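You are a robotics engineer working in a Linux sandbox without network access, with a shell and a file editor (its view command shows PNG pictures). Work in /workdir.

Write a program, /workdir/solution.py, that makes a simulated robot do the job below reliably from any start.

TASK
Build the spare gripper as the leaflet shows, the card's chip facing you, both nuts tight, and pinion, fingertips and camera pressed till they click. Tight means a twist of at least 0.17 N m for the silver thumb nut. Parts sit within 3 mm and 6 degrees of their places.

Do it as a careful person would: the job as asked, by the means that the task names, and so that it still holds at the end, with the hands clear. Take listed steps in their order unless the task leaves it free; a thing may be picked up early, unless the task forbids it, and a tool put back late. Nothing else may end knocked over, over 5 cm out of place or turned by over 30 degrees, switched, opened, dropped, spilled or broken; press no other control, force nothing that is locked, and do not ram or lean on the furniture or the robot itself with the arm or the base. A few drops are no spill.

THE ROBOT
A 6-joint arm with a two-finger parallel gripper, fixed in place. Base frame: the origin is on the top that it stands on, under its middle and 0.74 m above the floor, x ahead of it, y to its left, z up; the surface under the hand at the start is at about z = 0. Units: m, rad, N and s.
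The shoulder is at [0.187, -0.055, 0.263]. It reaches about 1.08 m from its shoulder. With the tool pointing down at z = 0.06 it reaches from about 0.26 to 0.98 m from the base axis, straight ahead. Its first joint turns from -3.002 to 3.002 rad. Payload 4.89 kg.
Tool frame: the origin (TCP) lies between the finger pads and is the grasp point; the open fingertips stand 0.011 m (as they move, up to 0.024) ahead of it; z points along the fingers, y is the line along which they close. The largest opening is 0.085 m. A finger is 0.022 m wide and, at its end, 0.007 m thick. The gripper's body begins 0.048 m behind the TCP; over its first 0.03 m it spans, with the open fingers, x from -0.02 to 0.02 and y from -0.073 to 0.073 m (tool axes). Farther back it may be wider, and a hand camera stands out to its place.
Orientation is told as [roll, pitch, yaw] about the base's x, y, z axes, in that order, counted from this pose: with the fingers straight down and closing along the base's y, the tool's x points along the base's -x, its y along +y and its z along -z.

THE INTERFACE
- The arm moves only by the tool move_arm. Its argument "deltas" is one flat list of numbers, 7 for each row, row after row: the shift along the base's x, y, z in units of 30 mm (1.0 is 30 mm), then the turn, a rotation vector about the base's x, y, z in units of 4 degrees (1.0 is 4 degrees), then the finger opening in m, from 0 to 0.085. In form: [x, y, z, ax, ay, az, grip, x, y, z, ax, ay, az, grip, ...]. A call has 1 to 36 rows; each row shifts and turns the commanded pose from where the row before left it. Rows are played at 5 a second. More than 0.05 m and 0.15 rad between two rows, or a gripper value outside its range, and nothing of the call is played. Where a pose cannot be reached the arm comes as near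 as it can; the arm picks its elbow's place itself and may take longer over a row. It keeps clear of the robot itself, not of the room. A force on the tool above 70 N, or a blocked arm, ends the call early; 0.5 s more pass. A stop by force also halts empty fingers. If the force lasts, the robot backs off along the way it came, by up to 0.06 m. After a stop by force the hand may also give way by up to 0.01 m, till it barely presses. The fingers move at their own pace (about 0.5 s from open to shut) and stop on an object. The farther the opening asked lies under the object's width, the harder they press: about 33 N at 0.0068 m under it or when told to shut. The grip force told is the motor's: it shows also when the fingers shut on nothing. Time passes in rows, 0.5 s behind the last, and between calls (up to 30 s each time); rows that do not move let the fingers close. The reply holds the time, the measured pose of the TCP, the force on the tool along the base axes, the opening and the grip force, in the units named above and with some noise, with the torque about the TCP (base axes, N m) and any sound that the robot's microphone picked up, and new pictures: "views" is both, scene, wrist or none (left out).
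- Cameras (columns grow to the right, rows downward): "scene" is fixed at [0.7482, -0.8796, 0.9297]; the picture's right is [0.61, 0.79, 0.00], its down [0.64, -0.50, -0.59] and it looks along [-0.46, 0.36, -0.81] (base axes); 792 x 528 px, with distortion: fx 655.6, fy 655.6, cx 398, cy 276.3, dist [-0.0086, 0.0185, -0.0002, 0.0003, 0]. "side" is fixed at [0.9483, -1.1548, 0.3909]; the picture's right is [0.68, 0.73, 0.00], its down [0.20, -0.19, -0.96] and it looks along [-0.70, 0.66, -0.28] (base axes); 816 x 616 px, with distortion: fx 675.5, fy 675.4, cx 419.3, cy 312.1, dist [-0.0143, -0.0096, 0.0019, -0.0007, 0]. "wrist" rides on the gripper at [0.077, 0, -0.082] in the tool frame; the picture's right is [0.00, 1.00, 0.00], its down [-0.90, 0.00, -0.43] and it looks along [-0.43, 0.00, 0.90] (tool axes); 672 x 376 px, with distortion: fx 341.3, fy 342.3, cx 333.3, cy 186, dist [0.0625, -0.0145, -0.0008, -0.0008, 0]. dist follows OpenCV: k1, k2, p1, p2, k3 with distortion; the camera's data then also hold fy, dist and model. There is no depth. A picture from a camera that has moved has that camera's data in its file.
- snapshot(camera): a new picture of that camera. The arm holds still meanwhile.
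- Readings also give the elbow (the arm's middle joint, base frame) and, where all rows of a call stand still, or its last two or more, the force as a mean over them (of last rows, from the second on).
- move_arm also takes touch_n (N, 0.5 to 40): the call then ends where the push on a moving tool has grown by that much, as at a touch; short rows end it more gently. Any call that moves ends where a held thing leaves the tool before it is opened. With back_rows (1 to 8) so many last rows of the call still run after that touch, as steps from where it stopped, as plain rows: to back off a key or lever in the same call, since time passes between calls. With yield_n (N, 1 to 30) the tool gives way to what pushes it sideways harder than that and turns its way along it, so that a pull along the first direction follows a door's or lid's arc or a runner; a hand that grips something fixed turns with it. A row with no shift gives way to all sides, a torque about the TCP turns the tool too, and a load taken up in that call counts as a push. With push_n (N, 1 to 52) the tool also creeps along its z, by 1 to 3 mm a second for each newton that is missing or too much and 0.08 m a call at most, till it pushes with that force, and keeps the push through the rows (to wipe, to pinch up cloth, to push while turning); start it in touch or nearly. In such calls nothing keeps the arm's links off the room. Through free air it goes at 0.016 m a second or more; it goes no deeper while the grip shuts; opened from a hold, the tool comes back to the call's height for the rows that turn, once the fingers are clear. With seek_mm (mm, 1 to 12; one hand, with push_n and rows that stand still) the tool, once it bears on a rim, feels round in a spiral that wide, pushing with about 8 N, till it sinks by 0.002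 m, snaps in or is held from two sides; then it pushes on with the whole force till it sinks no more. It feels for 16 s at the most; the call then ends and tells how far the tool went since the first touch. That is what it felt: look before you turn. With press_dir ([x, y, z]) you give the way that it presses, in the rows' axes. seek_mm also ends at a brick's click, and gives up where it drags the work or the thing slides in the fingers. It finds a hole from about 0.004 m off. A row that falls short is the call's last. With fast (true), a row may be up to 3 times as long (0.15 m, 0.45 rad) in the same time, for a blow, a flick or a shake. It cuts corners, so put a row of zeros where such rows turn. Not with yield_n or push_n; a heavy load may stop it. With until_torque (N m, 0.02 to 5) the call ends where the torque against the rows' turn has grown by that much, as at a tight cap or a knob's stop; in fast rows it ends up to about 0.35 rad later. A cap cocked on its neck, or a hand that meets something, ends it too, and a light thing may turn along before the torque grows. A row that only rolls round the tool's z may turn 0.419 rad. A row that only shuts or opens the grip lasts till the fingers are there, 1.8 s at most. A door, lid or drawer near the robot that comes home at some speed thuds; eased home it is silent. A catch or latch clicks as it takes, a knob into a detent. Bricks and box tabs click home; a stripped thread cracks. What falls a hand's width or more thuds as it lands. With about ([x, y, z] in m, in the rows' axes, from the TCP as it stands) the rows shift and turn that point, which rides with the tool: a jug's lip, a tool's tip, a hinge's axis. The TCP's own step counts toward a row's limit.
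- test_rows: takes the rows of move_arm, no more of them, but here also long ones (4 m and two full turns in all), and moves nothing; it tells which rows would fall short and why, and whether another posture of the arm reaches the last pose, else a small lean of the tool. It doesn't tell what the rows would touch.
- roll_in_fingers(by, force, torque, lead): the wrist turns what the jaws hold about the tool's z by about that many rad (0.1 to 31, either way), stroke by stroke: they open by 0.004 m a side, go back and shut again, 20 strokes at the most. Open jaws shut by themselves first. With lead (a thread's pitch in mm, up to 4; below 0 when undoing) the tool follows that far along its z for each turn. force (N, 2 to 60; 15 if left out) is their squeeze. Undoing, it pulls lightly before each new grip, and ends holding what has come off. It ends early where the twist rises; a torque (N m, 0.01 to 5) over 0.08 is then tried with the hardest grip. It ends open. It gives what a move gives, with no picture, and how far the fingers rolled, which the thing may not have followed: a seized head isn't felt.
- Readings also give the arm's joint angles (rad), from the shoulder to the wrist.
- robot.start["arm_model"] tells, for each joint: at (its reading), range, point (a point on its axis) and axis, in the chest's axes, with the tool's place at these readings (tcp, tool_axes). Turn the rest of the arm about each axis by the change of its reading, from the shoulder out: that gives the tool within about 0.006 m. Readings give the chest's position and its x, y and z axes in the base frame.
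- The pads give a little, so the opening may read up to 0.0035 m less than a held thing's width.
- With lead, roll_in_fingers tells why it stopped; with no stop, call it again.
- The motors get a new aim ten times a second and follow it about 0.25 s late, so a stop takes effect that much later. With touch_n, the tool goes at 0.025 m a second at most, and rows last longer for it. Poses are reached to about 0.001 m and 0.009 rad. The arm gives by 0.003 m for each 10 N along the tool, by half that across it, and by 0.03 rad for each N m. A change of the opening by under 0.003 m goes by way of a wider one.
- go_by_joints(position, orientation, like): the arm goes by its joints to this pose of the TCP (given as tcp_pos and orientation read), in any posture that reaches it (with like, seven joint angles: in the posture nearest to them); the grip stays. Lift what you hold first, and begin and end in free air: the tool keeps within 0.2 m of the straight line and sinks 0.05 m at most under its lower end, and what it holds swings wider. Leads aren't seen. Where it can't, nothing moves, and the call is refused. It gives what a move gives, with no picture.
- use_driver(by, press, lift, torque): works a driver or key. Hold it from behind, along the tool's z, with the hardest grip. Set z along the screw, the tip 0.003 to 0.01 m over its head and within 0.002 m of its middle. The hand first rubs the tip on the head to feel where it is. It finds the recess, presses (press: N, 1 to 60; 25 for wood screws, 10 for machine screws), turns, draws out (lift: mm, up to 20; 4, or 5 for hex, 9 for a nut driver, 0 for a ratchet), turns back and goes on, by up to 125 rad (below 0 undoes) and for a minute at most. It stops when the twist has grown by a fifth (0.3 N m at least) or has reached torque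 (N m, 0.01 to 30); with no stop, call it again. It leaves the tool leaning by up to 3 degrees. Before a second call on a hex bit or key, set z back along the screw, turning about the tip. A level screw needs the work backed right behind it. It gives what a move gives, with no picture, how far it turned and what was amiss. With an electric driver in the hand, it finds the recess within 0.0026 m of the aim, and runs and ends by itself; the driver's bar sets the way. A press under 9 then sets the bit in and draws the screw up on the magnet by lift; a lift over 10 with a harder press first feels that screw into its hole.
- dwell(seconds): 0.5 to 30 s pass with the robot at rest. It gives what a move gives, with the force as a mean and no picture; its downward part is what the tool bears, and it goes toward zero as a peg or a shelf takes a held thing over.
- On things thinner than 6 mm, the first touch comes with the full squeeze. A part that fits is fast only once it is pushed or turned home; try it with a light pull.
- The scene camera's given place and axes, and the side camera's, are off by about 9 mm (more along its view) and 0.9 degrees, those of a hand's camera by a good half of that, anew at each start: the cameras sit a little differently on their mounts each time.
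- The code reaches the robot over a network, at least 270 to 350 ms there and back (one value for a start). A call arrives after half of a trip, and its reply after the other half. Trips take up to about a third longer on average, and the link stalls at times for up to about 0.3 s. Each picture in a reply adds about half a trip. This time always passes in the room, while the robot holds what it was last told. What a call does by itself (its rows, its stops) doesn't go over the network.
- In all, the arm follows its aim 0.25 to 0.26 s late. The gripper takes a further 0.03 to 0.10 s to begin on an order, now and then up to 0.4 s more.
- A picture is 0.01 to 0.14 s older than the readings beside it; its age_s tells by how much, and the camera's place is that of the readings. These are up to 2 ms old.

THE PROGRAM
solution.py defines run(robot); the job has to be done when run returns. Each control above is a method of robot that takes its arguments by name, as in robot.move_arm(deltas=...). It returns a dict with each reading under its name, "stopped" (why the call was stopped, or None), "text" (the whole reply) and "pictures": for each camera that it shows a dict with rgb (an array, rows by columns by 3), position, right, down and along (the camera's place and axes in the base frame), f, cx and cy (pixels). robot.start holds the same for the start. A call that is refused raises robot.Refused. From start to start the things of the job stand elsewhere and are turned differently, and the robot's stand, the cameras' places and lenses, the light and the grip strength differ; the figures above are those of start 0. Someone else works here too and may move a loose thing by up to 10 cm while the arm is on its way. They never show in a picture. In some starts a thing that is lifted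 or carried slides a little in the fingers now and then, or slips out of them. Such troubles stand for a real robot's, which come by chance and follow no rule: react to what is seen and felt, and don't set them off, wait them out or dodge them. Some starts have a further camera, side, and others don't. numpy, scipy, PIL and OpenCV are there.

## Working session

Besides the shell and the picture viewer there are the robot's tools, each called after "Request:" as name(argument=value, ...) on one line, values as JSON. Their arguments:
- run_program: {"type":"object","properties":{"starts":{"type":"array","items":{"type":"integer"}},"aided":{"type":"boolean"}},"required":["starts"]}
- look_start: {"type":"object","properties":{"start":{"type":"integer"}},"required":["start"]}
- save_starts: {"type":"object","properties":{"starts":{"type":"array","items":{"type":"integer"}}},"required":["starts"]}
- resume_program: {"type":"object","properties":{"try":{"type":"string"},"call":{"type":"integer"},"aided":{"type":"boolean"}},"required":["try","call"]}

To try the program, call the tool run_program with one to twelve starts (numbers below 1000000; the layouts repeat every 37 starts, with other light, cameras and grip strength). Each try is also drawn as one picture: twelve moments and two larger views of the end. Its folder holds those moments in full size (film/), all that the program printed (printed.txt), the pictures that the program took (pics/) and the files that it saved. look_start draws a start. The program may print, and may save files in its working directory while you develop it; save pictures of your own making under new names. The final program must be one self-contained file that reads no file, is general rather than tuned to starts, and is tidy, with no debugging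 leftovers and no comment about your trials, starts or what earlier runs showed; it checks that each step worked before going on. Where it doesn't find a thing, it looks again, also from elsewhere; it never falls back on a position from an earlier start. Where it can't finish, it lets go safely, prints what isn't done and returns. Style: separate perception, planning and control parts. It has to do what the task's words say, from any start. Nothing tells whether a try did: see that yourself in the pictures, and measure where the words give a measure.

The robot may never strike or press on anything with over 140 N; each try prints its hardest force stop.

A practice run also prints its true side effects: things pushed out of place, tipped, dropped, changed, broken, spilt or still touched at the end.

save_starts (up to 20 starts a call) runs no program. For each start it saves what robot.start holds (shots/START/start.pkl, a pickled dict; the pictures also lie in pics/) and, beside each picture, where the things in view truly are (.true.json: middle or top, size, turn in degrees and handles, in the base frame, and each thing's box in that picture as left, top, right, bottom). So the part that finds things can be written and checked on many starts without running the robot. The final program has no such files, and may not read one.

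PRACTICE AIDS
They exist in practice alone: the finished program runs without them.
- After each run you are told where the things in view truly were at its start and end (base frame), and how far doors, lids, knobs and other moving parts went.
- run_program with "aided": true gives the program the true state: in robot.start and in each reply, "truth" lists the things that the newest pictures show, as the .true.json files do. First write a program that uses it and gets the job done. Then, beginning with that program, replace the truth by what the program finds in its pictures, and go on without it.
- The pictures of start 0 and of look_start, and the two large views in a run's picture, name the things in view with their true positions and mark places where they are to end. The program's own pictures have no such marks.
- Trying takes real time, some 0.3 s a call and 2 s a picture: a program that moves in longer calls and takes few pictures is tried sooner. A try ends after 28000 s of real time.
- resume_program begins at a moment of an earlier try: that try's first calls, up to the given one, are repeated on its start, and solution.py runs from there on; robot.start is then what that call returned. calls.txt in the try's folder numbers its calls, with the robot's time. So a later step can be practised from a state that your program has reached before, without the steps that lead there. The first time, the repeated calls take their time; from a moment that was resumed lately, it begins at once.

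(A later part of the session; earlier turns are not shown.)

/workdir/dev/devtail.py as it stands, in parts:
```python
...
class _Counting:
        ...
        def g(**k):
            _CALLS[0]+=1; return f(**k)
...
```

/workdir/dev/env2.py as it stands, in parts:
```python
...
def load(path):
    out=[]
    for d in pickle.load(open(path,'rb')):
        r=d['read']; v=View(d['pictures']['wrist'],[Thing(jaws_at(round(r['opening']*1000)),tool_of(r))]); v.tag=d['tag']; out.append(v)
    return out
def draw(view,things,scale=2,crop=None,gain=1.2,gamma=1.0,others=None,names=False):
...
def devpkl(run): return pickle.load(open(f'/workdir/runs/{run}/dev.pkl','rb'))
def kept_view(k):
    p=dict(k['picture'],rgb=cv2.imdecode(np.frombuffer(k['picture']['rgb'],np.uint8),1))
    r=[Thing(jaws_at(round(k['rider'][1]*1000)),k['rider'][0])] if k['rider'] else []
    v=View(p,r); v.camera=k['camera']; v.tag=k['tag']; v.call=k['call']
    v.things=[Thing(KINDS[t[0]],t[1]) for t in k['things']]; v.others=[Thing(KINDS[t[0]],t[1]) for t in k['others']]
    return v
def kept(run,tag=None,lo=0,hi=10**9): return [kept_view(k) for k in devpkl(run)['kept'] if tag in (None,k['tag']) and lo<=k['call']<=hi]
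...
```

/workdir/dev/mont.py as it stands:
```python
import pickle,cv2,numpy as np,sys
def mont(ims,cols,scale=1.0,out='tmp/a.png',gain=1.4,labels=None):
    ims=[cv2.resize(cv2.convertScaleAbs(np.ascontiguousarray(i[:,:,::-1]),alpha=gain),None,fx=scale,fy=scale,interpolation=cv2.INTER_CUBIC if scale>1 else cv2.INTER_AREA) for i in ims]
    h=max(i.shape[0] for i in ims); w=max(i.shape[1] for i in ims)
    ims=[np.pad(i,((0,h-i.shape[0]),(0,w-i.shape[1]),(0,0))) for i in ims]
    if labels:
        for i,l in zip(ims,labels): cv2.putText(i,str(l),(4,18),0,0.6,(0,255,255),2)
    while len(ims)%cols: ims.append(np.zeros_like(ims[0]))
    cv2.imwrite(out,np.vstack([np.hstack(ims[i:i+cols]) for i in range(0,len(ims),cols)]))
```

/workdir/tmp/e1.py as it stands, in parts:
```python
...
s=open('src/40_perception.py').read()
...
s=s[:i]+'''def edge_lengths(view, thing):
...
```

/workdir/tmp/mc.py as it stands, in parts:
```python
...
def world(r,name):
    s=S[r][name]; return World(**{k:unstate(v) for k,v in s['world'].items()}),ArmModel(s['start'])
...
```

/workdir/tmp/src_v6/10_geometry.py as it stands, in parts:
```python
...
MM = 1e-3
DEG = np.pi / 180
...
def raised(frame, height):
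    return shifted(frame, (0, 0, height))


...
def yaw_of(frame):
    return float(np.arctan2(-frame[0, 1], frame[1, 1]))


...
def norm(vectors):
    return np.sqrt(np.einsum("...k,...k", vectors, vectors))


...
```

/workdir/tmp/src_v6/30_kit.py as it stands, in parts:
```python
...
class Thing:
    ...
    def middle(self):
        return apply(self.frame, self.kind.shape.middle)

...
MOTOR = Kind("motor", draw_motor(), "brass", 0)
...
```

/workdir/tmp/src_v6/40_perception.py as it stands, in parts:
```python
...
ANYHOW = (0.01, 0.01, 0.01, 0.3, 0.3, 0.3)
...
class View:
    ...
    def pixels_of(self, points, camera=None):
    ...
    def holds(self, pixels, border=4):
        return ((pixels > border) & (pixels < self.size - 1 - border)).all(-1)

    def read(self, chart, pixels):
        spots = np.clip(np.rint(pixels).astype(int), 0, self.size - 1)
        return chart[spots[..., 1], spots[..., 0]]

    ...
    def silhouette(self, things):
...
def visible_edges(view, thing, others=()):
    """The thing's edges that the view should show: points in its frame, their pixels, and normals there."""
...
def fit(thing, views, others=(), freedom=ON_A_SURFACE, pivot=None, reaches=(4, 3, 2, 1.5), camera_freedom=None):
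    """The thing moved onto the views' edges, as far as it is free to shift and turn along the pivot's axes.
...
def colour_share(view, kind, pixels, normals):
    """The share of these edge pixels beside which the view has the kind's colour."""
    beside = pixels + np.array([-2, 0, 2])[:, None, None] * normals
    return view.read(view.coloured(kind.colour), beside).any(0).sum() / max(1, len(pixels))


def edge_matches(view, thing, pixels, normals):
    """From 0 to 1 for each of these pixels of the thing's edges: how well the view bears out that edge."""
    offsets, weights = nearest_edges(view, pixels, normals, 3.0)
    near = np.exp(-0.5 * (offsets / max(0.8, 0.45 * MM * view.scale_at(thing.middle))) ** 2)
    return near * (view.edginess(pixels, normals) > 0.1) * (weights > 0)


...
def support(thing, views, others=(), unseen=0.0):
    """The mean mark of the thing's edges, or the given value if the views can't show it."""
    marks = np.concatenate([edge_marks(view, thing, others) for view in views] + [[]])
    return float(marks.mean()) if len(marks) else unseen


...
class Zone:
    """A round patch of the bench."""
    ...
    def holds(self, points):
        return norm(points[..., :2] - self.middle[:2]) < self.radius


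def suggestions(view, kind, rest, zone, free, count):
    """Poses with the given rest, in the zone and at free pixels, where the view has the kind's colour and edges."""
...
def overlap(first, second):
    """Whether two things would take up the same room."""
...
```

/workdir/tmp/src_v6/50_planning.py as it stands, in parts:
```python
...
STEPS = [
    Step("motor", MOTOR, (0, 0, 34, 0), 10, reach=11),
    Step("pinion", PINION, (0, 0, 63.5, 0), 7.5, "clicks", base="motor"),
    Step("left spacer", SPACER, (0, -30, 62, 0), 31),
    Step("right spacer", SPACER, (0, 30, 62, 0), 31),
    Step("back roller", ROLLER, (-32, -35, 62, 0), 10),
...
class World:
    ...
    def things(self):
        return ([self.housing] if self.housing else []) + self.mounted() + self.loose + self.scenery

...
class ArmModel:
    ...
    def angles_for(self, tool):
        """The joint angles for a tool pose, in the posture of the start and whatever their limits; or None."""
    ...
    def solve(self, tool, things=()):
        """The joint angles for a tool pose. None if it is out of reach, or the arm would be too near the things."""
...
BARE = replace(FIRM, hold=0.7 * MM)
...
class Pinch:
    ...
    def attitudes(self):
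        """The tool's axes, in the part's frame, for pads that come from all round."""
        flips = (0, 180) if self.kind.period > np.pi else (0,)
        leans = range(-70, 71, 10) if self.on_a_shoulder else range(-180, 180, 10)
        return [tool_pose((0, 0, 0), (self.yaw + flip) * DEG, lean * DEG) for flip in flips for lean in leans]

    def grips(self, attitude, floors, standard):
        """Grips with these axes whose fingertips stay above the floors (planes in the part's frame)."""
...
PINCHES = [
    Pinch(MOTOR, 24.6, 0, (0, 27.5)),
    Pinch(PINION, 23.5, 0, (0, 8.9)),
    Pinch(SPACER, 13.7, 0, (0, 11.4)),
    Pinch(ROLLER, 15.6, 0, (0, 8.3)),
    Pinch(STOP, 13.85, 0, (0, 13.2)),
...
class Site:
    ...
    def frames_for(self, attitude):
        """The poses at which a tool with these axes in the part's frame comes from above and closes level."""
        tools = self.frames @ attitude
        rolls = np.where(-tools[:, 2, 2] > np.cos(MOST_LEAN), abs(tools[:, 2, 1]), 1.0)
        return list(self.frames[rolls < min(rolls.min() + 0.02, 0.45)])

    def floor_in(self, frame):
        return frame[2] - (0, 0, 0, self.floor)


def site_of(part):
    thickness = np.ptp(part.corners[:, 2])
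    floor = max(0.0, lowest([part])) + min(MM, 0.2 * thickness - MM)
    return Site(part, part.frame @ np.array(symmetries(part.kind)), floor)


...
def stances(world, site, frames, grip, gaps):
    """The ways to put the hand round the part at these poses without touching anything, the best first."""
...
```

Request:
run_program(starts=[40,42,43,45,46,48])

```text
start 40: the program ran to its end; ended at 2028 s after 550 calls; force stops 0; side effects: none; picture: runs/028_start40/film.png
truly, at the start (base frame, m): gear motor middle [0.465, -0.66, 0.018], turned 93.0 degrees; teal cover plate middle [0.345, -0.738, 0.004], turned 92.0 degrees; blue spacer middle [0.354, -0.865, 0.006], turned 121.0 degrees; steel roller middle [0.243, -0.869, 0.004], turned 119.0 degrees; red end stop middle [0.409, -0.305, 0.007], turned 105.0 degrees; toothed rack middle [0.252, -0.757, 0.015], turned 72.0 degrees; orange finger middle [0.251, -0.318, 0.036], turned 58.0 degrees; blue spacer middle [0.457, -0.762, 0.006], turned 79.0 degrees; steel roller middle [0.226, -0.932, 0.004], turned 92.0 degrees; red end stop middle [0.332, -0.136, 0.007], turned 53.0 degrees; toothed rack middle [0.04, -0.781, 0.015], turned 91.0 degrees; orange finger middle [0.269, -0.229, 0.036], turned 112.0 degrees; green circuit card middle [0.193, -0.308, 0.031], turned 94.0 degrees; camera bracket middle [0.186, -0.233, 0.044], turned 94.0 degrees; brass pinion middle [0.419, -0.607, 0.004], turned 70.0 degrees; rubber fingertip middle [0.361, -0.302, 0.012], turned 112.0 degrees
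truly, at the end (base frame, m): gear motor middle [0.27, -0.49, 0.052], turned 92.0 degrees; teal cover plate middle [0.27, -0.491, 0.078], turned 90.0 degrees; blue spacer middle [0.27, -0.46, 0.068], turned 106.0 degrees; steel roller middle [0.238, -0.525, 0.066], turned 164.0 degrees; red end stop middle [0.27, -0.403, 0.069], turned 59.0 degrees; toothed rack middle [0.276, -0.5, 0.077], turned 90.0 degrees; orange finger middle [0.271, -0.428, 0.113], turned -89.0 degrees; blue spacer middle [0.269, -0.52, 0.068], turned 64.0 degrees; steel roller middle [0.302, -0.455, 0.066], turned 138.0 degrees; red end stop middle [0.27, -0.577, 0.069], turned 22.0 degrees; toothed rack middle [0.265, -0.48, 0.077], turned -90.0 degrees; orange finger middle [0.27, -0.551, 0.113], turned 90.0 degrees; green circuit card middle [0.217, -0.49, 0.057], turned 90.0 degrees; camera bracket middle [0.326, -0.49, 0.07], turned 90.0 degrees; brass pinion middle [0.271, -0.49, 0.068], turned 70.0 degrees; rubber fingertip middle [0.27, -0.544, 0.149], turned 90.0 degrees
The gripper is built.

start 42: the program ran to its end; ended at 1993 s after 545 calls; force stops 0; side effects: none; picture: runs/028_start42/film.png
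truly, at the start (base frame, m): gear motor middle [0.462, -0.571, 0.019], turned 120.0 degrees; teal cover plate middle [0.334, -0.663, 0.004], turned 55.0 degrees; blue spacer middle [0.345, -0.866, 0.006], turned 70.0 degrees; steel roller middle [0.471, -0.71, 0.005], turned 58.0 degrees; red end stop middle [0.306, -0.264, 0.007], turned 105.0 degrees; toothed rack middle [0.241, -0.756, 0.016], turned 89.0 degrees; orange finger middle [0.369, -0.428, 0.037], turned 79.0 degrees; blue spacer middle [0.452, -0.764, 0.006], turned 59.0 degrees; steel roller middle [0.276, -0.879, 0.005], turned 91.0 degrees; red end stop middle [0.418, -0.115, 0.007], turned 92.0 degrees; toothed rack middle [0.177, -0.725, 0.016], turned 90.0 degrees; orange finger middle [0.236, -0.213, 0.037], turned 116.0 degrees; green circuit card middle [0.161, -0.282, 0.031], turned 87.0 degrees; camera bracket middle [0.168, -0.207, 0.045], turned 87.0 degrees; brass pinion middle [0.417, -0.702, 0.005], turned 113.0 degrees; rubber fingertip middle [0.258, -0.28, 0.012], turned 100.0 degrees
truly, at the end (base frame, m): gear motor middle [0.27, -0.49, 0.053], turned 89.0 degrees; teal cover plate middle [0.27, -0.49, 0.078], turned 90.0 degrees; blue spacer middle [0.27, -0.461, 0.068], turned 54.0 degrees; steel roller middle [0.302, -0.455, 0.067], turned 88.0 degrees; red end stop middle [0.27, -0.403, 0.069], turned 135.0 degrees; toothed rack middle [0.276, -0.501, 0.078], turned 90.0 degrees; orange finger middle [0.27, -0.553, 0.114], turned 90.0 degrees; blue spacer middle [0.269, -0.52, 0.068], turned 44.0 degrees; steel roller middle [0.238, -0.525, 0.067], turned 136.0 degrees; red end stop middle [0.27, -0.577, 0.069], turned 46.0 degrees; toothed rack middle [0.264, -0.482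, 0.078], turned -90.0 degrees; orange finger middle [0.27, -0.429, 0.114], turned -90.0 degrees; green circuit card middle [0.217, -0.49, 0.057], turned 90.0 degrees; camera bracket middle [0.326, -0.49, 0.07], turned 90.0 degrees; brass pinion middle [0.27, -0.49, 0.068], turned 129.0 degrees; rubber fingertip middle [0.27, -0.546, 0.149], turned 90.0 degrees
The gripper is built.

start 43: the program ran to its end; ended at 2096 s after 556 calls; force stops 0; side effects: none; picture: runs/028_start43/film.png
truly, at the start (base frame, m): gear motor middle [0.383, -0.579, 0.019], turned 74.0 degrees; teal cover plate middle [0.328, -0.687, 0.004], turned 92.0 degrees; blue spacer middle [0.387, -0.692, 0.006], turned 51.0 degrees; steel roller middle [0.461, -0.705, 0.005], turned 107.0 degrees; red end stop middle [0.449, -0.318, 0.007], turned 116.0 degrees; toothed rack middle [0.241, -0.757, 0.016], turned 85.0 degrees; orange finger middle [0.372, -0.378, 0.037], turned 91.0 degrees; blue spacer middle [0.415, -0.794, 0.006], turned 121.0 degrees; steel roller middle [0.364, -0.836, 0.005], turned 128.0 degrees; red end stop middle [0.378, -0.058, 0.007], turned 101.0 degrees; toothed rack middle [0.106, -0.725, 0.016], turned 115.0 degrees; orange finger middle [0.265, -0.362, 0.037], turned 54.0 degrees; green circuit card middle [0.145, -0.401, 0.031], turned 57.0 degrees; camera bracket middle [0.185, -0.338, 0.045], turned 57.0 degrees; brass pinion middle [0.418, -0.748, 0.005], turned 103.0 degrees; rubber fingertip middle [0.258, -0.275, 0.012], turned 115.0 degrees
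truly, at the end (base frame, m): gear motor middle [0.27, -0.49, 0.053], turned 58.0 degrees; teal cover plate middle [0.27, -0.49, 0.078], turned 90.0 degrees; blue spacer middle [0.27, -0.46, 0.068], turned -9.0 degrees; steel roller middle [0.302, -0.455, 0.067], turned 109.0 degrees; red end stop middle [0.27, -0.403, 0.069], turned 86.0 degrees; toothed rack middle [0.276, -0.5, 0.078], turned 90.0 degrees; orange finger middle [0.27, -0.552, 0.114], turned 90.0 degrees; blue spacer middle [0.27, -0.52, 0.068], turned 106.0 degrees; steel roller middle [0.238, -0.525, 0.067], turned 157.0 degrees; red end stop middle [0.27, -0.577, 0.069], turned 42.0 degrees; toothed rack middle [0.264, -0.481, 0.078], turned -90.0 degrees; orange finger middle [0.269, -0.429, 0.114], turned -90.0 degrees; green circuit card middle [0.217, -0.49, 0.057], turned 90.0 degrees; camera bracket middle [0.326, -0.49, 0.07], turned 90.0 degrees; brass pinion middle [0.27, -0.49, 0.068], turned 103.0 degrees; rubber fingertip middle [0.269, -0.436, 0.149], turned -90.0 degrees
The gripper is built.

start 45: the program ran to its end; ended at 1768 s after 458 calls; force stops 0; side effects: none; picture: runs/028_start45/film.png
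truly, at the start (base frame, m): gear motor middle [0.395, -0.614, 0.019], turned 110.0 degrees; teal cover plate middle [0.334, -0.733, 0.004], turned 84.0 degrees; blue spacer middle [0.448, -0.668, 0.006], turned 52.0 degrees; steel roller middle [0.29, -0.873, 0.005], turned 98.0 degrees; red end stop middle [0.345, -0.247, 0.007], turned 57.0 degrees; toothed rack middle [0.243, -0.734, 0.016], turned 95.0 degrees; orange finger middle [0.335, -0.379, 0.037], turned 83.0 degrees; blue spacer middle [0.385, -0.893, 0.006], turned 70.0 degrees; steel roller middle [0.313, -0.827, 0.005], turned 85.0 degrees; red end stop middle [0.313, -0.104, 0.007], turned 84.0 degrees; toothed rack middle [0.147, -0.757, 0.016], turned 99.0 degrees; orange finger middle [0.238, -0.378, 0.037], turned 54.0 degrees; green circuit card middle [0.178, -0.292, 0.031], turned 81.0 degrees; camera bracket middle [0.188, -0.218, 0.045], turned 81.0 degrees; brass pinion middle [0.304, -0.645, 0.005], turned 96.0 degrees; rubber fingertip middle [0.378, -0.338, 0.012], turned 81.0 degrees
truly, at the end (base frame, m): gear motor middle [0.27, -0.49, 0.053], turned 109.0 degrees; teal cover plate middle [0.27, -0.49, 0.078], turned 90.0 degrees; blue spacer middle [0.27, -0.521, 0.068], turned 38.0 degrees; steel roller middle [0.238, -0.525, 0.067], turned 145.0 degrees; red end stop middle [0.27, -0.577, 0.069], turned 26.0 degrees; toothed rack middle [0.276, -0.5, 0.078], turned 90.0 degrees; orange finger middle [0.27, -0.552, 0.114], turned 90.0 degrees; blue spacer middle [0.27, -0.46, 0.068], turned 54.0 degrees; steel roller middle [0.302, -0.455, 0.067], turned 116.0 degrees; red end stop middle [0.27, -0.403, 0.069], turned 54.0 degrees; toothed rack middle [0.264, -0.48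, 0.078], turned -90.0 degrees; orange finger middle [0.27, -0.428, 0.114], turned -90.0 degrees; green circuit card middle [0.217, -0.49, 0.057], turned 90.0 degrees; camera bracket middle [0.326, -0.49, 0.07], turned 90.0 degrees; brass pinion middle [0.27, -0.49, 0.068], turned 95.0 degrees; rubber fingertip middle [0.27, -0.545, 0.149], turned 90.0 degrees
The gripper is built.

start 46: the program ran to its end; ended at 433 s after 99 calls; force stops 0; side effects: none; picture: runs/028_start46/film.png
truly, at the start (base frame, m): gear motor middle [0.437, -0.631, 0.019], turned 125.0 degrees; teal cover plate middle [0.335, -0.661, 0.004], turned 89.0 degrees; blue spacer middle [0.465, -0.803, 0.006], turned 52.0 degrees; steel roller middle [0.463, -0.73, 0.005], turned 69.0 degrees; red end stop middle [0.307, -0.177, 0.007], turned 105.0 degrees; toothed rack middle [0.244, -0.749, 0.016], turned 99.0 degrees; orange finger middle [0.261, -0.336, 0.037], turned 121.0 degrees; blue spacer middle [0.375, -0.871, 0.006], turned 61.0 degrees; steel roller middle [0.331, -0.794, 0.005], turned 123.0 degrees; red end stop middle [0.37, -0.184, 0.007], turned 56.0 degrees; toothed rack middle [0.168, -0.753, 0.016], turned 90.0 degrees; orange finger middle [0.247, -0.208, 0.037], turned 54.0 degrees; green circuit card middle [0.185, -0.389, 0.031], turned 84.0 degrees; camera bracket middle [0.192, -0.314, 0.045], turned 84.0 degrees; brass pinion middle [0.4, -0.731, 0.005], turned 74.0 degrees; rubber fingertip middle [0.38, -0.307, 0.012], turned 107.0 degrees
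truly, at the end (base frame, m): gear motor middle [0.367, -0.632, 0.015], turned 82.0 degrees; teal cover plate middle [0.327, -0.663, 0.004], turned 95.0 degrees; blue spacer middle [0.465, -0.803, 0.006], turned 52.0 degrees; steel roller middle [0.463, -0.73, 0.005], turned 69.0 degrees; red end stop middle [0.307, -0.177, 0.007], turned 105.0 degrees; toothed rack middle [0.244, -0.749, 0.016], turned 99.0 degrees; orange finger middle [0.261, -0.336, 0.037], turned 121.0 degrees; blue spacer middle [0.375, -0.871, 0.006], turned 61.0 degrees; steel roller middle [0.331, -0.794, 0.005], turned 123.0 degrees; red end stop middle [0.37, -0.184, 0.007], turned 56.0 degrees; toothed rack middle [0.168, -0.753, 0.016], turned 90.0 degrees; orange finger middle [0.247, -0.208, 0.037], turned 54.0 degrees; green circuit card middle [0.185, -0.389, 0.031], turned 84.0 degrees; camera bracket middle [0.192, -0.314, 0.045], turned 84.0 degrees; brass pinion middle [0.4, -0.731, 0.005], turned 74.0 degrees; rubber fingertip middle [0.38, -0.307, 0.012], turned 107.0 degrees
Stopped: the motor was not found
Not done: motor, pinion, left spacer, right spacer, back roller, front roller, left end stop, right end stop, left rack, right rack, cover, left nut, right nut, bracket, card, left finger, right finger, left fingertip, right fingertip, camera

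start 48: the program ran to its end; ended at 2430 s after 665 calls; force stops 0; side effects: none; picture: runs/028_start48/film.png
truly, at the start (base frame, m): gear motor middle [0.329, -0.588, 0.019], turned 128.0 degrees; teal cover plate middle [0.331, -0.691, 0.004], turned 78.0 degrees; blue spacer middle [0.391, -0.789, 0.006], turned 117.0 degrees; steel roller middle [0.476, -0.766, 0.005], turned 85.0 degrees; red end stop middle [0.35, -0.262, 0.007], turned 116.0 degrees; toothed rack middle [0.234, -0.781, 0.016], turned 94.0 degrees; orange finger middle [0.19, -0.394, 0.037], turned 85.0 degrees; blue spacer middle [0.289, -0.865, 0.006], turned 80.0 degrees; steel roller middle [0.329, -0.902, 0.005], turned 128.0 degrees; red end stop middle [0.417, -0.236, 0.007], turned 90.0 degrees; toothed rack middle [0.125, -0.746, 0.016], turned 122.0 degrees; orange finger middle [0.286, -0.228, 0.037], turned 110.0 degrees; green circuit card middle [0.146, -0.311, 0.031], turned 81.0 degrees; camera bracket middle [0.156, -0.237, 0.045], turned 81.0 degrees; brass pinion middle [0.423, -0.689, 0.005], turned 73.0 degrees; rubber fingertip middle [0.444, -0.452, 0.012], turned 60.0 degrees
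truly, at the end (base frame, m): gear motor middle [0.27, -0.49, 0.053], turned 124.0 degrees; teal cover plate middle [0.27, -0.49, 0.078], turned 90.0 degrees; blue spacer middle [0.27, -0.52, 0.068], turned 103.0 degrees; steel roller middle [0.238, -0.525, 0.067], turned 116.0 degrees; red end stop middle [0.27, -0.577, 0.069], turned 86.0 degrees; toothed rack middle [0.264, -0.479, 0.078], turned -90.0 degrees; orange finger middle [0.27, -0.427, 0.114], turned -90.0 degrees; blue spacer middle [0.271, -0.46, 0.068], turned 79.0 degrees; steel roller middle [0.302, -0.455, 0.067], turned -66.0 degrees; red end stop middle [0.27, -0.403, 0.069], turned 45.0 degrees; toothed rack middle [0.276, -0.499, 0.078], turned 90.0 degrees; orange finger middle [0.27, -0.551, 0.114], turned 90.0 degrees; green circuit card middle [0.217, -0.49, 0.057], turned 90.0 degrees; camera bracket middle [0.326, -0.49, 0.07], turned 90.0 degrees; brass pinion middle [0.27, -0.49, 0.068], turned 59.0 degrees; rubber fingertip middle [0.27, -0.544, 0.149], turned 90.0 degrees
The gripper is built.
```

```bash
cd /workdir; cat runs/028_start46/trace.txt | cut -c1-220; for s in 40 42 43 45 48; do echo == $s; grep -E "LOST|SUSPECT|SLID|HINDER|seek|examine|ASKEW|REVIEW|BENCH|PRESS|by sight|leant|real time|turned round|SECOND|pop" runs/028_start$s/trace.txt | cut -c1-170; done
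```

```text
  14 housing [270.2 -490.2 -0.00] 1.00 [0.74 0.71 0.73 0.70 0.75 0.75 0.71]
  31 survey [270.2 -490.2] -0.09 21 [cove0.84 hold0.74 card0.05 brac0.78 fing0.78 fing0.75 moto0.80 pini0.74 spac0.90 spac0.86 end 0.88 end 0.88 came0.70 fing0.67 fing0.67 rack0.79 rack0.74 thum0.75 thum0.72 roll0.80 rol
  32 motor pick [437.6 -631.5 18.1] w 24.60 yaw -74.94 lean 0.00 0.96 0.50
  33   sight [0.22 0.22 -0.00] 0.68
  34   sight [-0.23 -0.21 -0.00] 0.72
  36   sight [-0.05 -0.03 -0.00] 0.79
  37   closed 24.80 [0.03 -0.02 0.23]
  38 LOST [438.2 -630.3 53.0]
  47   REVIEW cover [334.9 -661.8 3.8]
  57   examine cover [334.9 -661.8 3.8] [0.00 0.00 1.0] [[[327.2 -663.6 3.8] [-0.00 -0.00 1.0] 0.76]]
  78   ASKEW motor []
  98   ASKEW motor []
  99 real time 590.35 cpu 161.79 rss 454
== 40
 245   put BENCH [0.00 0.00 1.0] yaw -60.00 lean 39.99 0.50
 252 LOST [429.3 -530.4 21.3]
 263   examine rack [428.6 -530.3 15.3] [0.00 -0.00 1.0] [[[428.6 -530.1 15.3] [0.00 0.00 1.00] 0.78]]
 320   seek -0.40 [0.41 2.4 7.5] False stopped in row 5: it sank and bears again, or is held from two sides; the commanded pose is now the measured one
 390   seek -0.26 [0.45 1.4 5.5] False stopped in row 5: it sank and bears again, or is held from two sides; the commanded pose is now the measured one
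 471   SUSPECT fingertip True
 471   SLID [-2.5 -0.00 0.30] [3.7 -0.00 -0.00] 0.92
 472   put BENCH [0.00 0.00 1.0] yaw -60.00 lean 3.97 0.50
 478 LOST [429.3 -450.4 17.6]
 491   examine fingertip [428.8 -450.8 11.6] [0.00 0.00 1.0] [[[429.1 -450.8 11.6] [-0.00 0.00 1.0] 0.74]]
 550 real time 1961.72 cpu 377.01 rss 460
== 42
  61   SUSPECT pinion True
  61   SLID [-6.3 0.00 7.6] [0.00 -1.4 0.00] 0.63
  62   put BENCH [0.00 0.00 -1.0] yaw -60.00 lean 1.50 0.50
  68 LOST [430.1 -550.6 10.5]
  81   examine pinion [426.6 -546.6 4.4] [0.00 0.00 1.0] [[[427.0 -547.4 4.4] [-0.00 -0.00 1.0] 0.55]]
 384   seek -0.34 [-2.2 0.46 4.4] False stopped in row 5: it sank and bears again, or is held from two sides; the commanded pose is now the measured one
 407   seek -0.03 [-0.25 0.46 6.4] False stopped in row 5: it sank and bears again, or is held from two sides; the commanded pose is now the measured one
 476   SUSPECT fingertip False
 545 real time 1916.40 cpu 353.42 rss 460
== 43
 134 LOST [460.7 -705.8 4.1]
 147   examine roller [413.0 -673.1 4.1] [-0.00 0.00 1.0] [[[412.6 -673.2 4.2] [-0.00 0.00 1.0] 0.76]]
 261 LOST [328.1 -686.0 38.8]
 274   examine cover [328.7 -687.8 3.8] [0.00 -0.00 1.0] [[[328.6 -687.8 3.9] [0.00 0.00 1.0] 0.91]]
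 288   SUSPECT cover True
 288   SLID [-0.77 0.00 0.71] [0.00 -4.3 0.00] 0.96
 509 LOST [229.6 -329.7 121.1]
 522   examine camera [193.4 -268.9 14.5] [-0.00 -0.00 1.0] [[[193.3 -269.3 14.5] [0.00 0.00 1.0] 0.70]]
 541   seek 1.70 [-0.16 0.97 7.7] True None
 556 real time 2061.62 cpu 370.24 rss 459
== 45
  66   SUSPECT pinion False
 341   seek 0.08 [0.27 1.1 5.6] False stopped in row 5: it sank and bears again, or is held from two sides; the commanded pose is now the measured one
 458 real time 1724.35 cpu 350.09 rss 460
== 48
  31 SECOND ROUND [cove hold card brac fing fing pini spac spac end  end  came fing fing rack rack thum thum roll roll]
  48 LOST [329.2 -587.5 18.2]
  59   examine motor [418.6 -608.9 18.2] [-0.00 -0.00 1.0] [[[418.8 -609.3 18.1] [-0.00 -0.00 1.0] 0.83]]
  68 LOST [418.1 -609.1 52.8]
  79   examine motor [423.1 -607.5 18.1] [-0.00 -0.00 1.0] [[[422.4 -607.3 18.1] [-0.00 -0.00 1.0] 0.81]]
 113 LOST [426.9 -682.1 49.7]
 126   examine pinion [423.6 -690.9 4.4] [0.00 -0.00 1.0] [[[423.1 -691.0 4.4] [-0.00 0.00 1.0] 0.55]]
 139   SUSPECT pinion True
 139   SLID [-7.7 0.00 7.6] [0.00 -1.8 0.00] 0.67
 140   put BENCH [0.00 0.00 -1.0] yaw -60.00 lean 2.35 0.50
 146 LOST [430.5 -569.2 10.5]
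 159   examine pinion [427.2 -561.7 4.4] [-0.00 0.00 1.0] [[[427.9 -563.0 4.4] [-0.00 0.00 1.0] 0.52]]
 172   SUSPECT pinion True
 172   SLID [-8.0 0.00 7.6] [0.00 -1.6 0.00] 0.70
 173   put BENCH [0.00 0.00 -1.0] yaw -60.00 lean 1.84 0.50
 179 LOST [430.5 -569.2 10.5]
 192   examine pinion [426.7 -561.9 4.4] [-0.00 0.00 1.0] [[[426.2 -563.3 4.4] [0.00 0.00 1.0] 0.57]]
 562   SUSPECT fingertip False
 614   SUSPECT camera True
 614   SLID [-1.8 -0.00 4.5] [0.57 -0.00 -0.00] 0.68
 615   put BENCH [0.00 0.00 1.0] yaw -60.00 lean 19.59 0.50
 621 LOST [430.4 -449.2 20.5]
 634   examine camera [430.5 -448.3 14.5] [-0.00 -0.00 1.0] [[[430.6 -448.5 14.5] [-0.00 0.00 1.0] 0.65]]
 665 real time 2271.55 cpu 417.98 rss 613
```

```bash
cd /workdir; wc -l tmp/mc_0.log; grep -c "(0, 0)" tmp/mc_0.log; grep -v "(0, [012])" tmp/mc_0.log | cut -c1-170
```

```text
150 tmp/mc_0.log
75
1 027_start41 right nut [62.3 72.4 11.7] [-1.  0.  0.] None [(3, 'housing')] 40
6 027_start66 card [-73.3  -5.1   1.5] [0. 1. 0.] None [(3, 'housing')] 5
7 027_start51 right finger [ 46.  107.8   9.8] [0. 1. 0.] None [(7, 'housing')] 3
11 027_start41 camera [ 27.2 268.3  11.7] [ 0. -1.  0.] (0, 3) [] 4
12 027_start54 left finger [-85.  146.    9.8] [ 0. -1.  0.] (0, 3) [(3, 'leaflet'), (23, 'fingertip')] 12
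17 027_start44 right rack [ -36.9 -147.5   17.2] [0. 1. 0.] None [(6, 'housing'), (17, 'leaflet')] 4
34 027_start44 left finger [77.4 11.1 12.5] [-1.   0.   0.2] (2, 2) [(0, 'housing'), (13, 'bracket')] 58
41 027_start51 card [-121.3   67.5    1.5] [0. 1. 0.] (1, 2) [] 5
42 027_start44 front roller [ 13.6 -96.    7.7] [-1.  0.  0.] None [(11, 'housing'), (16, 'cover')] 72
45 027_start66 right fingertip [29.4 96.9 11. ] [ 0. -1.  0.] (0, 3) [(4, 'housing')] 1
50 027_start41 right nut [64.9 -5.5  8.4] [-0.  0. -1.] None [(4, 'housing')] 230
51 027_start54 cover [  -9.6 -104.4    3.9] [0. 0. 1.] None [(1, 'housing')] 90
53 027_start54 right finger [-42.3 227.1   8.2] [ 1.   0.  -0.3] (0, 5) [(1, 'fingertip'), (5, 'holder')] 3
55 027_start66 left fingertip [-63.  121.8  11.6] [-0.  0. -1.] (0, 4) [(8, 'holder'), (24, 'housing')] 4
63 027_start41 left end stop [44.9 89.4  6.8] [-1.  0.  0.] None [(8, 'housing')] 80
69 027_start66 left spacer [  -5.4 -100.     5.7] [0. 0. 1.] None [(15, 'housing')] 355
74 027_start54 card [-76.3  62.2   1.5] [ 0. -1.  0.] None [(2, 'housing'), (20, 'finger')] 2
78 027_start54 card [-66.  143.7   1.5] [ 0. -1.  0.] None [(5, 'finger'), (12, 'fingertip')] 8
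93 027_start51 left finger [  8.8 125.5   9.8] [ 0. -1.  0.] (0, 3) [(7, 'housing'), (30, 'finger')] 1
100 027_start41 right finger [ 50.7 273.1   9.7] [ 0. -1.  0.] None [] 1
107 027_start44 front roller [ -58.7 -368.4    4.1] [0. 0. 1.] (1, 0) [(2, 'rack'), (18, 'leaflet')] 65
112 027_start41 right rack [ -23.6 -147.3    6.8] [-0.2 -1.  -0. ] None [(1, 'cover'), (18, 'housing')] 5
114 027_start41 left fingertip [ 26.6 110.3  11.6] [-0.  0. -1.] (0, 3) [(4, 'housing'), (9, 'fingertip')] 4
120 027_start44 right spacer [ -17.9 -132.3    6.7] [-1.  0.  0.] None [(28, 'housing')] 2
121 027_start44 left rack [  36.  -303.4   17.2] [0. 1. 0.] None [(18, 'cover')] 1
123 027_start44 back roller [ -10.9 -269.9    7.7] [-1.  0.  0.] None [(1, 'rack'), (16, 'roller')] 12
124 027_start66 left spacer [-56.6 -27.    5.7] [0. 0. 1.] None [(1, 'housing')] 199
130 027_start41 right rack [ -63.  -148.1    6.8] [-0.2 -1.  -0. ] None [(10, 'housing')] 6
134 027_start41 card [-128.2   73.2    1.5] [ 0. -1.  0.] (1, 1) [(0, 'leaflet')] 1
138 027_start51 right rack [ -93.4 -141.9    6.8] [-0.2 -1.  -0. ] None [(22, 'housing')] 1
140 027_start41 right finger [ -2.4 100.    8.2] [ 1.   0.  -0.3] None [(2, 'housing'), (15, 'fingertip')] 18
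142 027_start54 right fingertip [-44.4 110.1  11. ] [ 0. -1.  0.] None [(8, 'housing')] 2
145 027_start51 card [-119.3  168.9    1.5] [ 0. -1.  0.] (1, 1) [(1, 'holder'), (16, 'leaflet')] 1
146 027_start66 left spacer [-15.  -94.9   5.7] [0. 0. 1.] None [(15, 'housing')] 212
149 027_start54 right nut [-60.8  90.2  11.7] [-1.  0.  0.] None [(9, 'finger'), (9, 'housing')] 4
```

```bash
cd /workdir; export OMP_NUM_THREADS=1 OPENBLAS_NUM_THREADS=1; cat > tmp/n4.py <<'E'
exec(open('dev/env2.py').read())
D=devpkl('028_start46'); ims=[];L=[]
for k in D['kept']:
    if k['tag'] in('search','askew'):
        v=kept_view(k); p=v.pixels_of(np.array([0.367,-0.632,0.015]))
        if v.holds(p):
            x,y=p.astype(int); im=np.pad(v.image.astype(np.uint8),((80,80),(80,80),(0,0)))[y:y+160,x:x+160]; ims.append(im); L.append(f"{k['tag']}{k['call']}")
mont(ims,5,scale=2.3,gain=1.2,labels=L)
E
python3 tmp/n4.py
```

```text
(no output)
```

View /workdir/tmp/a.png

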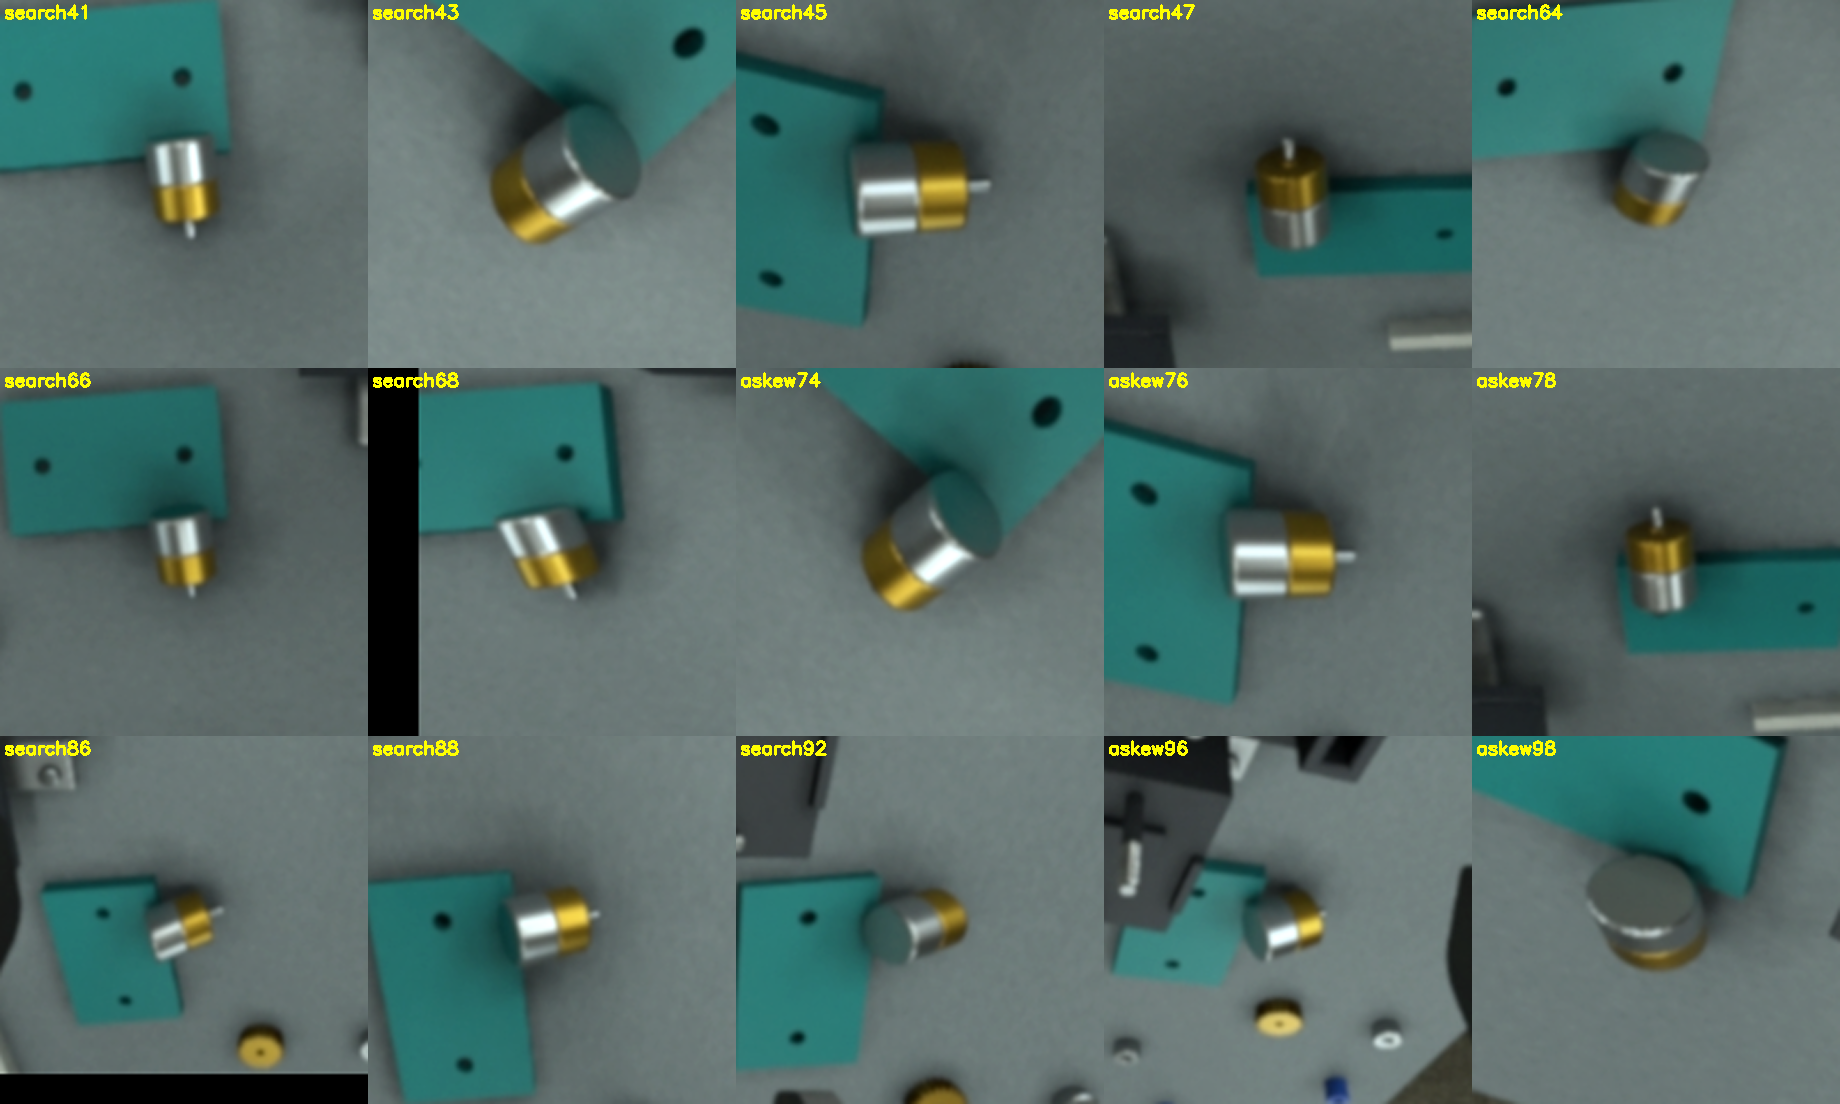

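```bash
cd /workdir; export OMP_NUM_THREADS=1 OPENBLAS_NUM_THREADS=1; cat > tmp/n14.py <<'E'
exec(open('dev/env2.py').read())
views=kept('028_start46','askew',70,80); known=views[0].others; kind=MOTOR; zone=Zone(views[0].things[0].frame[:3,3],0.12)
best=[]
for view in views:
    free = view.bench & ~view.silhouette(view.riders)
    for level in (0,5):
      for rest in kind.rests:
        for guess in suggestions(view, kind, raised(rest,level*MM), zone, free, 4):
            t=fit(guess,[view],known,reaches=(4,2)); s=support(t,[view],known)
            u=fit(t,views,known,ANYHOW,reaches=(8,6,4,3,2,1.5)); s2=support(u,views,known); best.append((s2,u))
            if norm(guess.middle[:2]-(0.367,-0.632))<0.025: print(view.call,level,guess.middle/MM,guess.frame[:3,2],round(s,2),'->',u.middle/MM,u.frame[:3,2].round(2),round(s2,2),[o.kind.name for o in known if overlap(u,o)])
u=max(best,key=lambda e:e[0])[1]
print([ (colour_share(v,kind,*visible_edges(v,u,known)[1:]), edge_matches(v,u,*visible_edges(v,u,known)[1:]).mean()) for v in views])
mont([draw(v,[u],scale=4,crop=20,gain=1.0,others=known) for v in views],3,gain=1.1)
E
python3 tmp/n14.py
```

```text
74 0 [ 368.7 -637.    18.1] [0. 0. 1.] 0.08 -> [ 368.3 -639.    21.4] [-0. -0.  1.] 0.11 []
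74 0 [ 366.2 -643.5   18.1] [0. 0. 1.] 0.05 -> [ 367.3 -642.1   18.1] [-0.  0.  1.] 0.09 []
74 0 [ 371.3 -630.3   18.1] [0. 0. 1.] 0.11 -> [ 370.6 -629.3   17.7] [-0.1 -0.   1. ] 0.14 []
74 0 [ 370.6 -629.4   12.1] [ 0. -1.  0.] 0.14 -> [ 370.8 -630.    10.9] [-0.2 -1.   0. ] 0.13 []
74 0 [ 370.  -634.1   12.1] [0.2 1.  0. ] 0.13 -> [ 369.7 -635.1   12.8] [ 0.2  0.9 -0.2] 0.14 []
74 0 [ 370.5 -622.1   12.1] [0.1 1.  0. ] 0.14 -> [ 371.9 -624.1    9.4] [ 0.2  1.  -0.2] 0.11 []
74 0 [ 376.7 -631.7   12.1] [-1.  0.  0.] 0.07 -> [ 373.6 -631.4   11.1] [-0.9 -0.1  0.3] 0.28 []
74 5 [ 367.7 -637.5   23.1] [0. 0. 1.] 0.13 -> [ 367.8 -637.3   22.6] [ 0.  -0.1  1. ] 0.13 []
74 5 [ 366.7 -645.5   23.1] [0. 0. 1.] 0.05 -> [ 367.6 -643.7   21.5] [-0. -0.  1.] 0.08 []
74 5 [ 371.1 -629.9   23.1] [0. 0. 1.] 0.11 -> [ 369.  -631.2   24.6] [-0.1  0.1  1. ] 0.14 []
74 5 [ 369.1 -632.7   17.1] [-0.1 -1.   0. ] 0.11 -> [ 368.7 -633.9   18.9] [-0.2 -1.  -0. ] 0.11 []
74 5 [ 368.8 -636.3   17.1] [0.3 1.  0. ] 0.1 -> [ 368.6 -636.3   15.5] [ 0.2  1.  -0.2] 0.14 []
74 5 [ 370.1 -627.6   17.1] [0.2 1.  0. ] 0.11 -> [ 371.  -627.5   16.8] [0.2 1.  0.1] 0.08 []
74 5 [ 375.5 -633.7   17.1] [-1.  -0.1  0. ] 0.05 -> [ 373.2 -631.4   11.2] [-0.9 -0.1  0.4] 0.3 []
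76 0 [ 367.4 -639.9   18.2] [0. 0. 1.] 0.11 -> [ 367.6 -639.8   20.8] [0.  0.1 1. ] 0.1 []
76 0 [ 378.9 -636.9   18.2] [0. 0. 1.] 0.07 -> [ 378.7 -637.3   17.1] [-0. -0.  1.] 0.07 []
76 0 [ 370.  -633.    12.1] [1.  0.3 0. ] 0.31 -> [ 366.8 -632.6   14. ] [ 0.9  0.1 -0.4] 0.51 []
76 5 [ 379.1 -633.2   23.1] [0. 0. 1.] 0.07 -> [ 379.4 -632.8   22.8] [ 0.  -0.1  1. ] 0.13 []
76 5 [ 367.5 -626.6   23.1] [0. 0. 1.] 0.14 -> [ 369.2 -627.    23.3] [-0.2  0.   1. ] 0.12 []
76 5 [ 371.6 -629.4   17.1] [0.9 0.4 0. ] 0.28 -> [ 366.8 -632.5   13.9] [ 0.9  0.1 -0.4] 0.51 []
78 0 [ 361.  -629.1   18.1] [0. 0. 1.] 0.2 -> [ 361.8 -627.6   17.9] [ 0. -0.  1.] 0.11 ['cover']
78 0 [ 376.  -632.1   18.2] [0. 0. 1.] 0.3 -> [ 374.1 -632.7   17.3] [ 0.1 -0.1  1. ] 0.14 []
78 0 [ 366.5 -639.1   18.1] [0. 0. 1.] 0.17 -> [ 367.1 -638.5   19.6] [-0.1 -0.   1. ] 0.14 []
78 0 [ 350.6 -637.7   12.1] [-0.  1.  0.] 0.23 -> [ 353.5 -638.7   12.3] [-0.2  1.  -0. ] 0.08 ['cover']
78 0 [ 353.3 -638.1   12.1] [ 0. -1.  0.] 0.24 -> [ 353.5 -640.3   11.1] [ 0.1 -1.  -0. ] 0.08 ['cover']
78 0 [ 351.1 -626.8   12.1] [-0.3  0.9  0. ] 0.17 -> [ 348.1 -629.1   11.7] [-0.4  0.9  0. ] 0.07 ['cover']
78 0 [ 346.9 -629.3   12.1] [1.  0.1 0. ] 0.2 -> [ 345.7 -628.7   10.4] [ 1.   0.1 -0.2] 0.09 ['cover']
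78 5 [ 369.2 -629.    23.1] [0. 0. 1.] 0.18 -> [ 368.8 -628.7   23.6] [-0.2  0.1  1. ] 0.14 []
78 5 [ 388.2 -630.3   23.1] [0. 0. 1.] 0.22 -> [ 388.6 -630.3   25.1] [-0.1  0.1  1. ] 0.07 []
78 5 [ 369.7 -639.    23.1] [0. 0. 1.] 0.17 -> [ 368.8 -638.9   21.5] [-0.1 -0.   1. ] 0.1 []
78 5 [ 359.1 -637.5   17.1] [-0.1  1.   0. ] 0.22 -> [ 357.6 -638.    16.1] [-0.1  1.   0. ] 0.1 ['cover']
78 5 [ 358.9 -641.3   17.1] [ 0.1 -1.   0. ] 0.19 -> [ 361.3 -639.3   18.6] [ 0.1 -1.  -0.1] 0.18 []
78 5 [ 358.2 -630.9   17.1] [ 0.2 -1.   0. ] 0.29 -> [ 358.2 -630.6   16. ] [ 0.1 -1.  -0.1] 0.14 ['cover']
78 5 [ 352.6 -629.    17.1] [1. 0. 0.] 0.2 -> [ 357.1 -628.3   20.2] [ 1.   0.1 -0.1] 0.1 []
[(np.float64(0.3502824858757062), np.float64(0.6009567175486897)), (np.float64(0.43558282208588955), np.float64(0.6107211919204893)), (np.float64(0.6381909547738693), np.float64(0.7130075948608219))]
```

View /workdir/tmp/a.png

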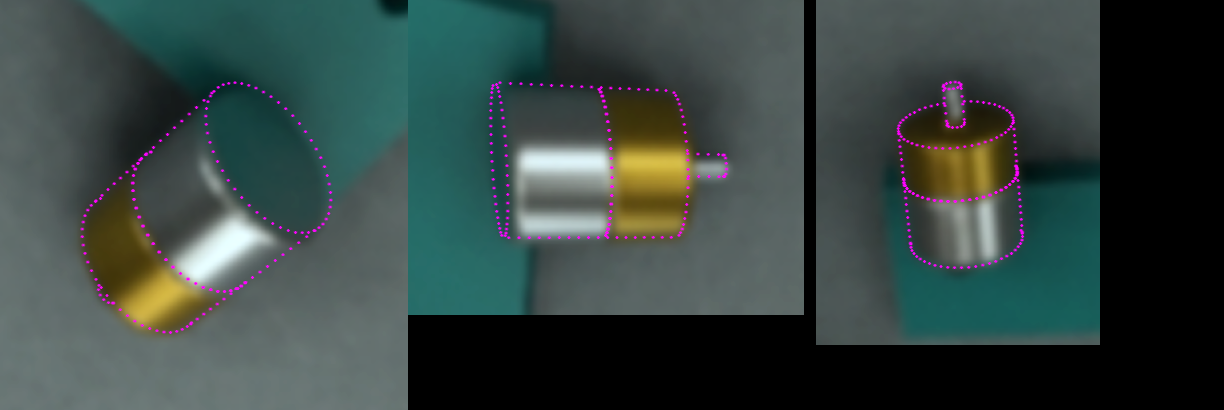

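```bash
cd /workdir; export OMP_NUM_THREADS=1 OPENBLAS_NUM_THREADS=1; cat > tmp/n15.py <<'E'
import sys; ids=list(map(int,sys.argv[1:])); __name__='x'
exec(open('tmp/mc.py').read())
import collections
O=pickle.load(open('tmp/mc_0.pkl','rb'))
def case(i):
    r,name,frame,res=O[i]; step=next(s for s in STEPS if s.name==name); w,m=world(r,name); w.loose.remove(next(t for t in w.loose if t.kind is step.kind)); p=Thing(step.kind,frame); w.loose.append(p); return w,m,step,p
def why(m,tool,things):
    a=m.angles_for(tool)
    if a is None: return 'reach'
    b=(a<m.limits[:,0])|(a>m.limits[:,1])
    if b.any(): return f'limit{np.flatnonzero(b)}'
    if m.solve(tool) is None: return 'wall/bench'
    for t in things:
        if m.solve(tool,[t]) is None: return 'arm-'+t.kind.name
for i in ids:
    w,m,step,p=case(i); src=site_of(p); n=collections.Counter()
    for pinch in PINCHES:
        if pinch.kind is not p.kind: continue
        for att in pinch.attitudes():
            fs=src.frames_for(att)
            if not fs: n[pinch.width,'att']+=1; continue
            gs=sorted(pinch.grips(att,[src.floor_in(fs[0])],BARE),key=lambda g:-g.merit)
            if not gs: n[pinch.width,'nogrip']+=1; continue
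            for f in fs:
                y=why(m,f@gs[0].tool,w.things)
                if y: n[pinch.width,y]+=1
                else: n[pinch.width,'ok' if any(stances(w,src,[(f,0)],g,BARE.gaps) for g in gs[:6]) else 'room']+=1
    print(i,step.name,p.middle/MM,p.frame[2,:3],round(yaw_of(p.frame)/DEG),{k:v for k,v in n.items() if k[1]!='att'},flush=True)
E
timeout 500 python3 tmp/n15.py 100 120 121 123 138 130 112 17 78 149 142 7 74
```

```text
100 right finger [ 320.2 -217.     9.8] [ 0. -1.  0.] 100 {(7.6, 'limit[2]'): 8, (7.6, 'arm-base plate'): 2}
120 right spacer [ 251.7 -621.8    6.7] [-1.  0.  0.] 77 {(13.7, 'limit[5]'): 4, (13.7, 'arm-housing'): 16, (13.7, 'arm-leaflet'): 32}
121 left rack [ 305.7 -792.9   17.2] [0. 1. 0.] -119 {(11.6, 'arm-housing'): 2, (11.6, 'arm-leaflet'): 8}
123 back roller [ 258.7 -759.5    7.7] [-1.  0.  0.] 137 {(15.6, 'reach'): 12, (15.6, 'arm-leaflet'): 28, (15.6, 'room'): 12}
138 right rack [ 177.5 -631.8    6.8] [-0.2 -1.  -0. ] 175 {(11.6, 'arm-leaflet'): 6, (11.6, 'wall/bench'): 4}
130 right rack [ 206.5 -638.2    6.8] [-0.2 -1.  -0. ] -8 {(11.6, 'room'): 6, (11.6, 'arm-rack'): 2, (11.6, 'arm-housing'): 2}
112 right rack [ 245.9 -637.4    6.8] [-0.2 -1.  -0. ] 44 {(11.6, 'room'): 4, (11.6, 'arm-housing'): 6}
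17 right rack [ 232.7 -637.1   17.2] [0. 1. 0.] -76 {(11.6, 'wall/bench'): 2, (11.6, 'arm-leaflet'): 8}
78 card [ 204.4 -346.2    1.5] [ 0. -1.  0.] -84 {(35.8, 'arm-leaflet'): 16, (35.8, 'room'): 10}
149 right nut [ 209.6 -399.7   11.7] [-1.  0.  0.] 24 {(23.9, 'arm-leaflet'): 14, (23.9, 'room'): 4, (23.9, 'arm-rack'): 4, (23.9, 'arm-housing'): 4}
142 right fingertip [ 225.9 -379.8   11. ] [ 0. -1.  0.] -134 {(15.7, 'wall/bench'): 2, (15.7, 'limit[2]'): 2, (15.7, 'arm-base plate'): 2, (15.7, 'arm-leaflet'): 6, (15.7, 'arm-finger'): 6, (15.7, 'arm-housing'): 8}
7 right finger [ 316.9 -382.     9.8] [0. 1. 0.] -69 {(7.6, 'arm-housing'): 2, (7.6, 'arm-card'): 2, (7.6, 'arm-rack'): 4, (7.6, 'room'): 2}
74 card [ 194.  -427.7    1.5] [ 0. -1.  0.] 25 {(35.8, 'limit[5]'): 1, (35.8, 'arm-housing'): 7, (35.8, 'room'): 3, (35.8, 'arm-leaflet'): 6, (35.8, 'arm-base plate'): 6, (35.8, 'limit[3]'): 2, (35.8, 'arm-thumb nut'): 1}
```

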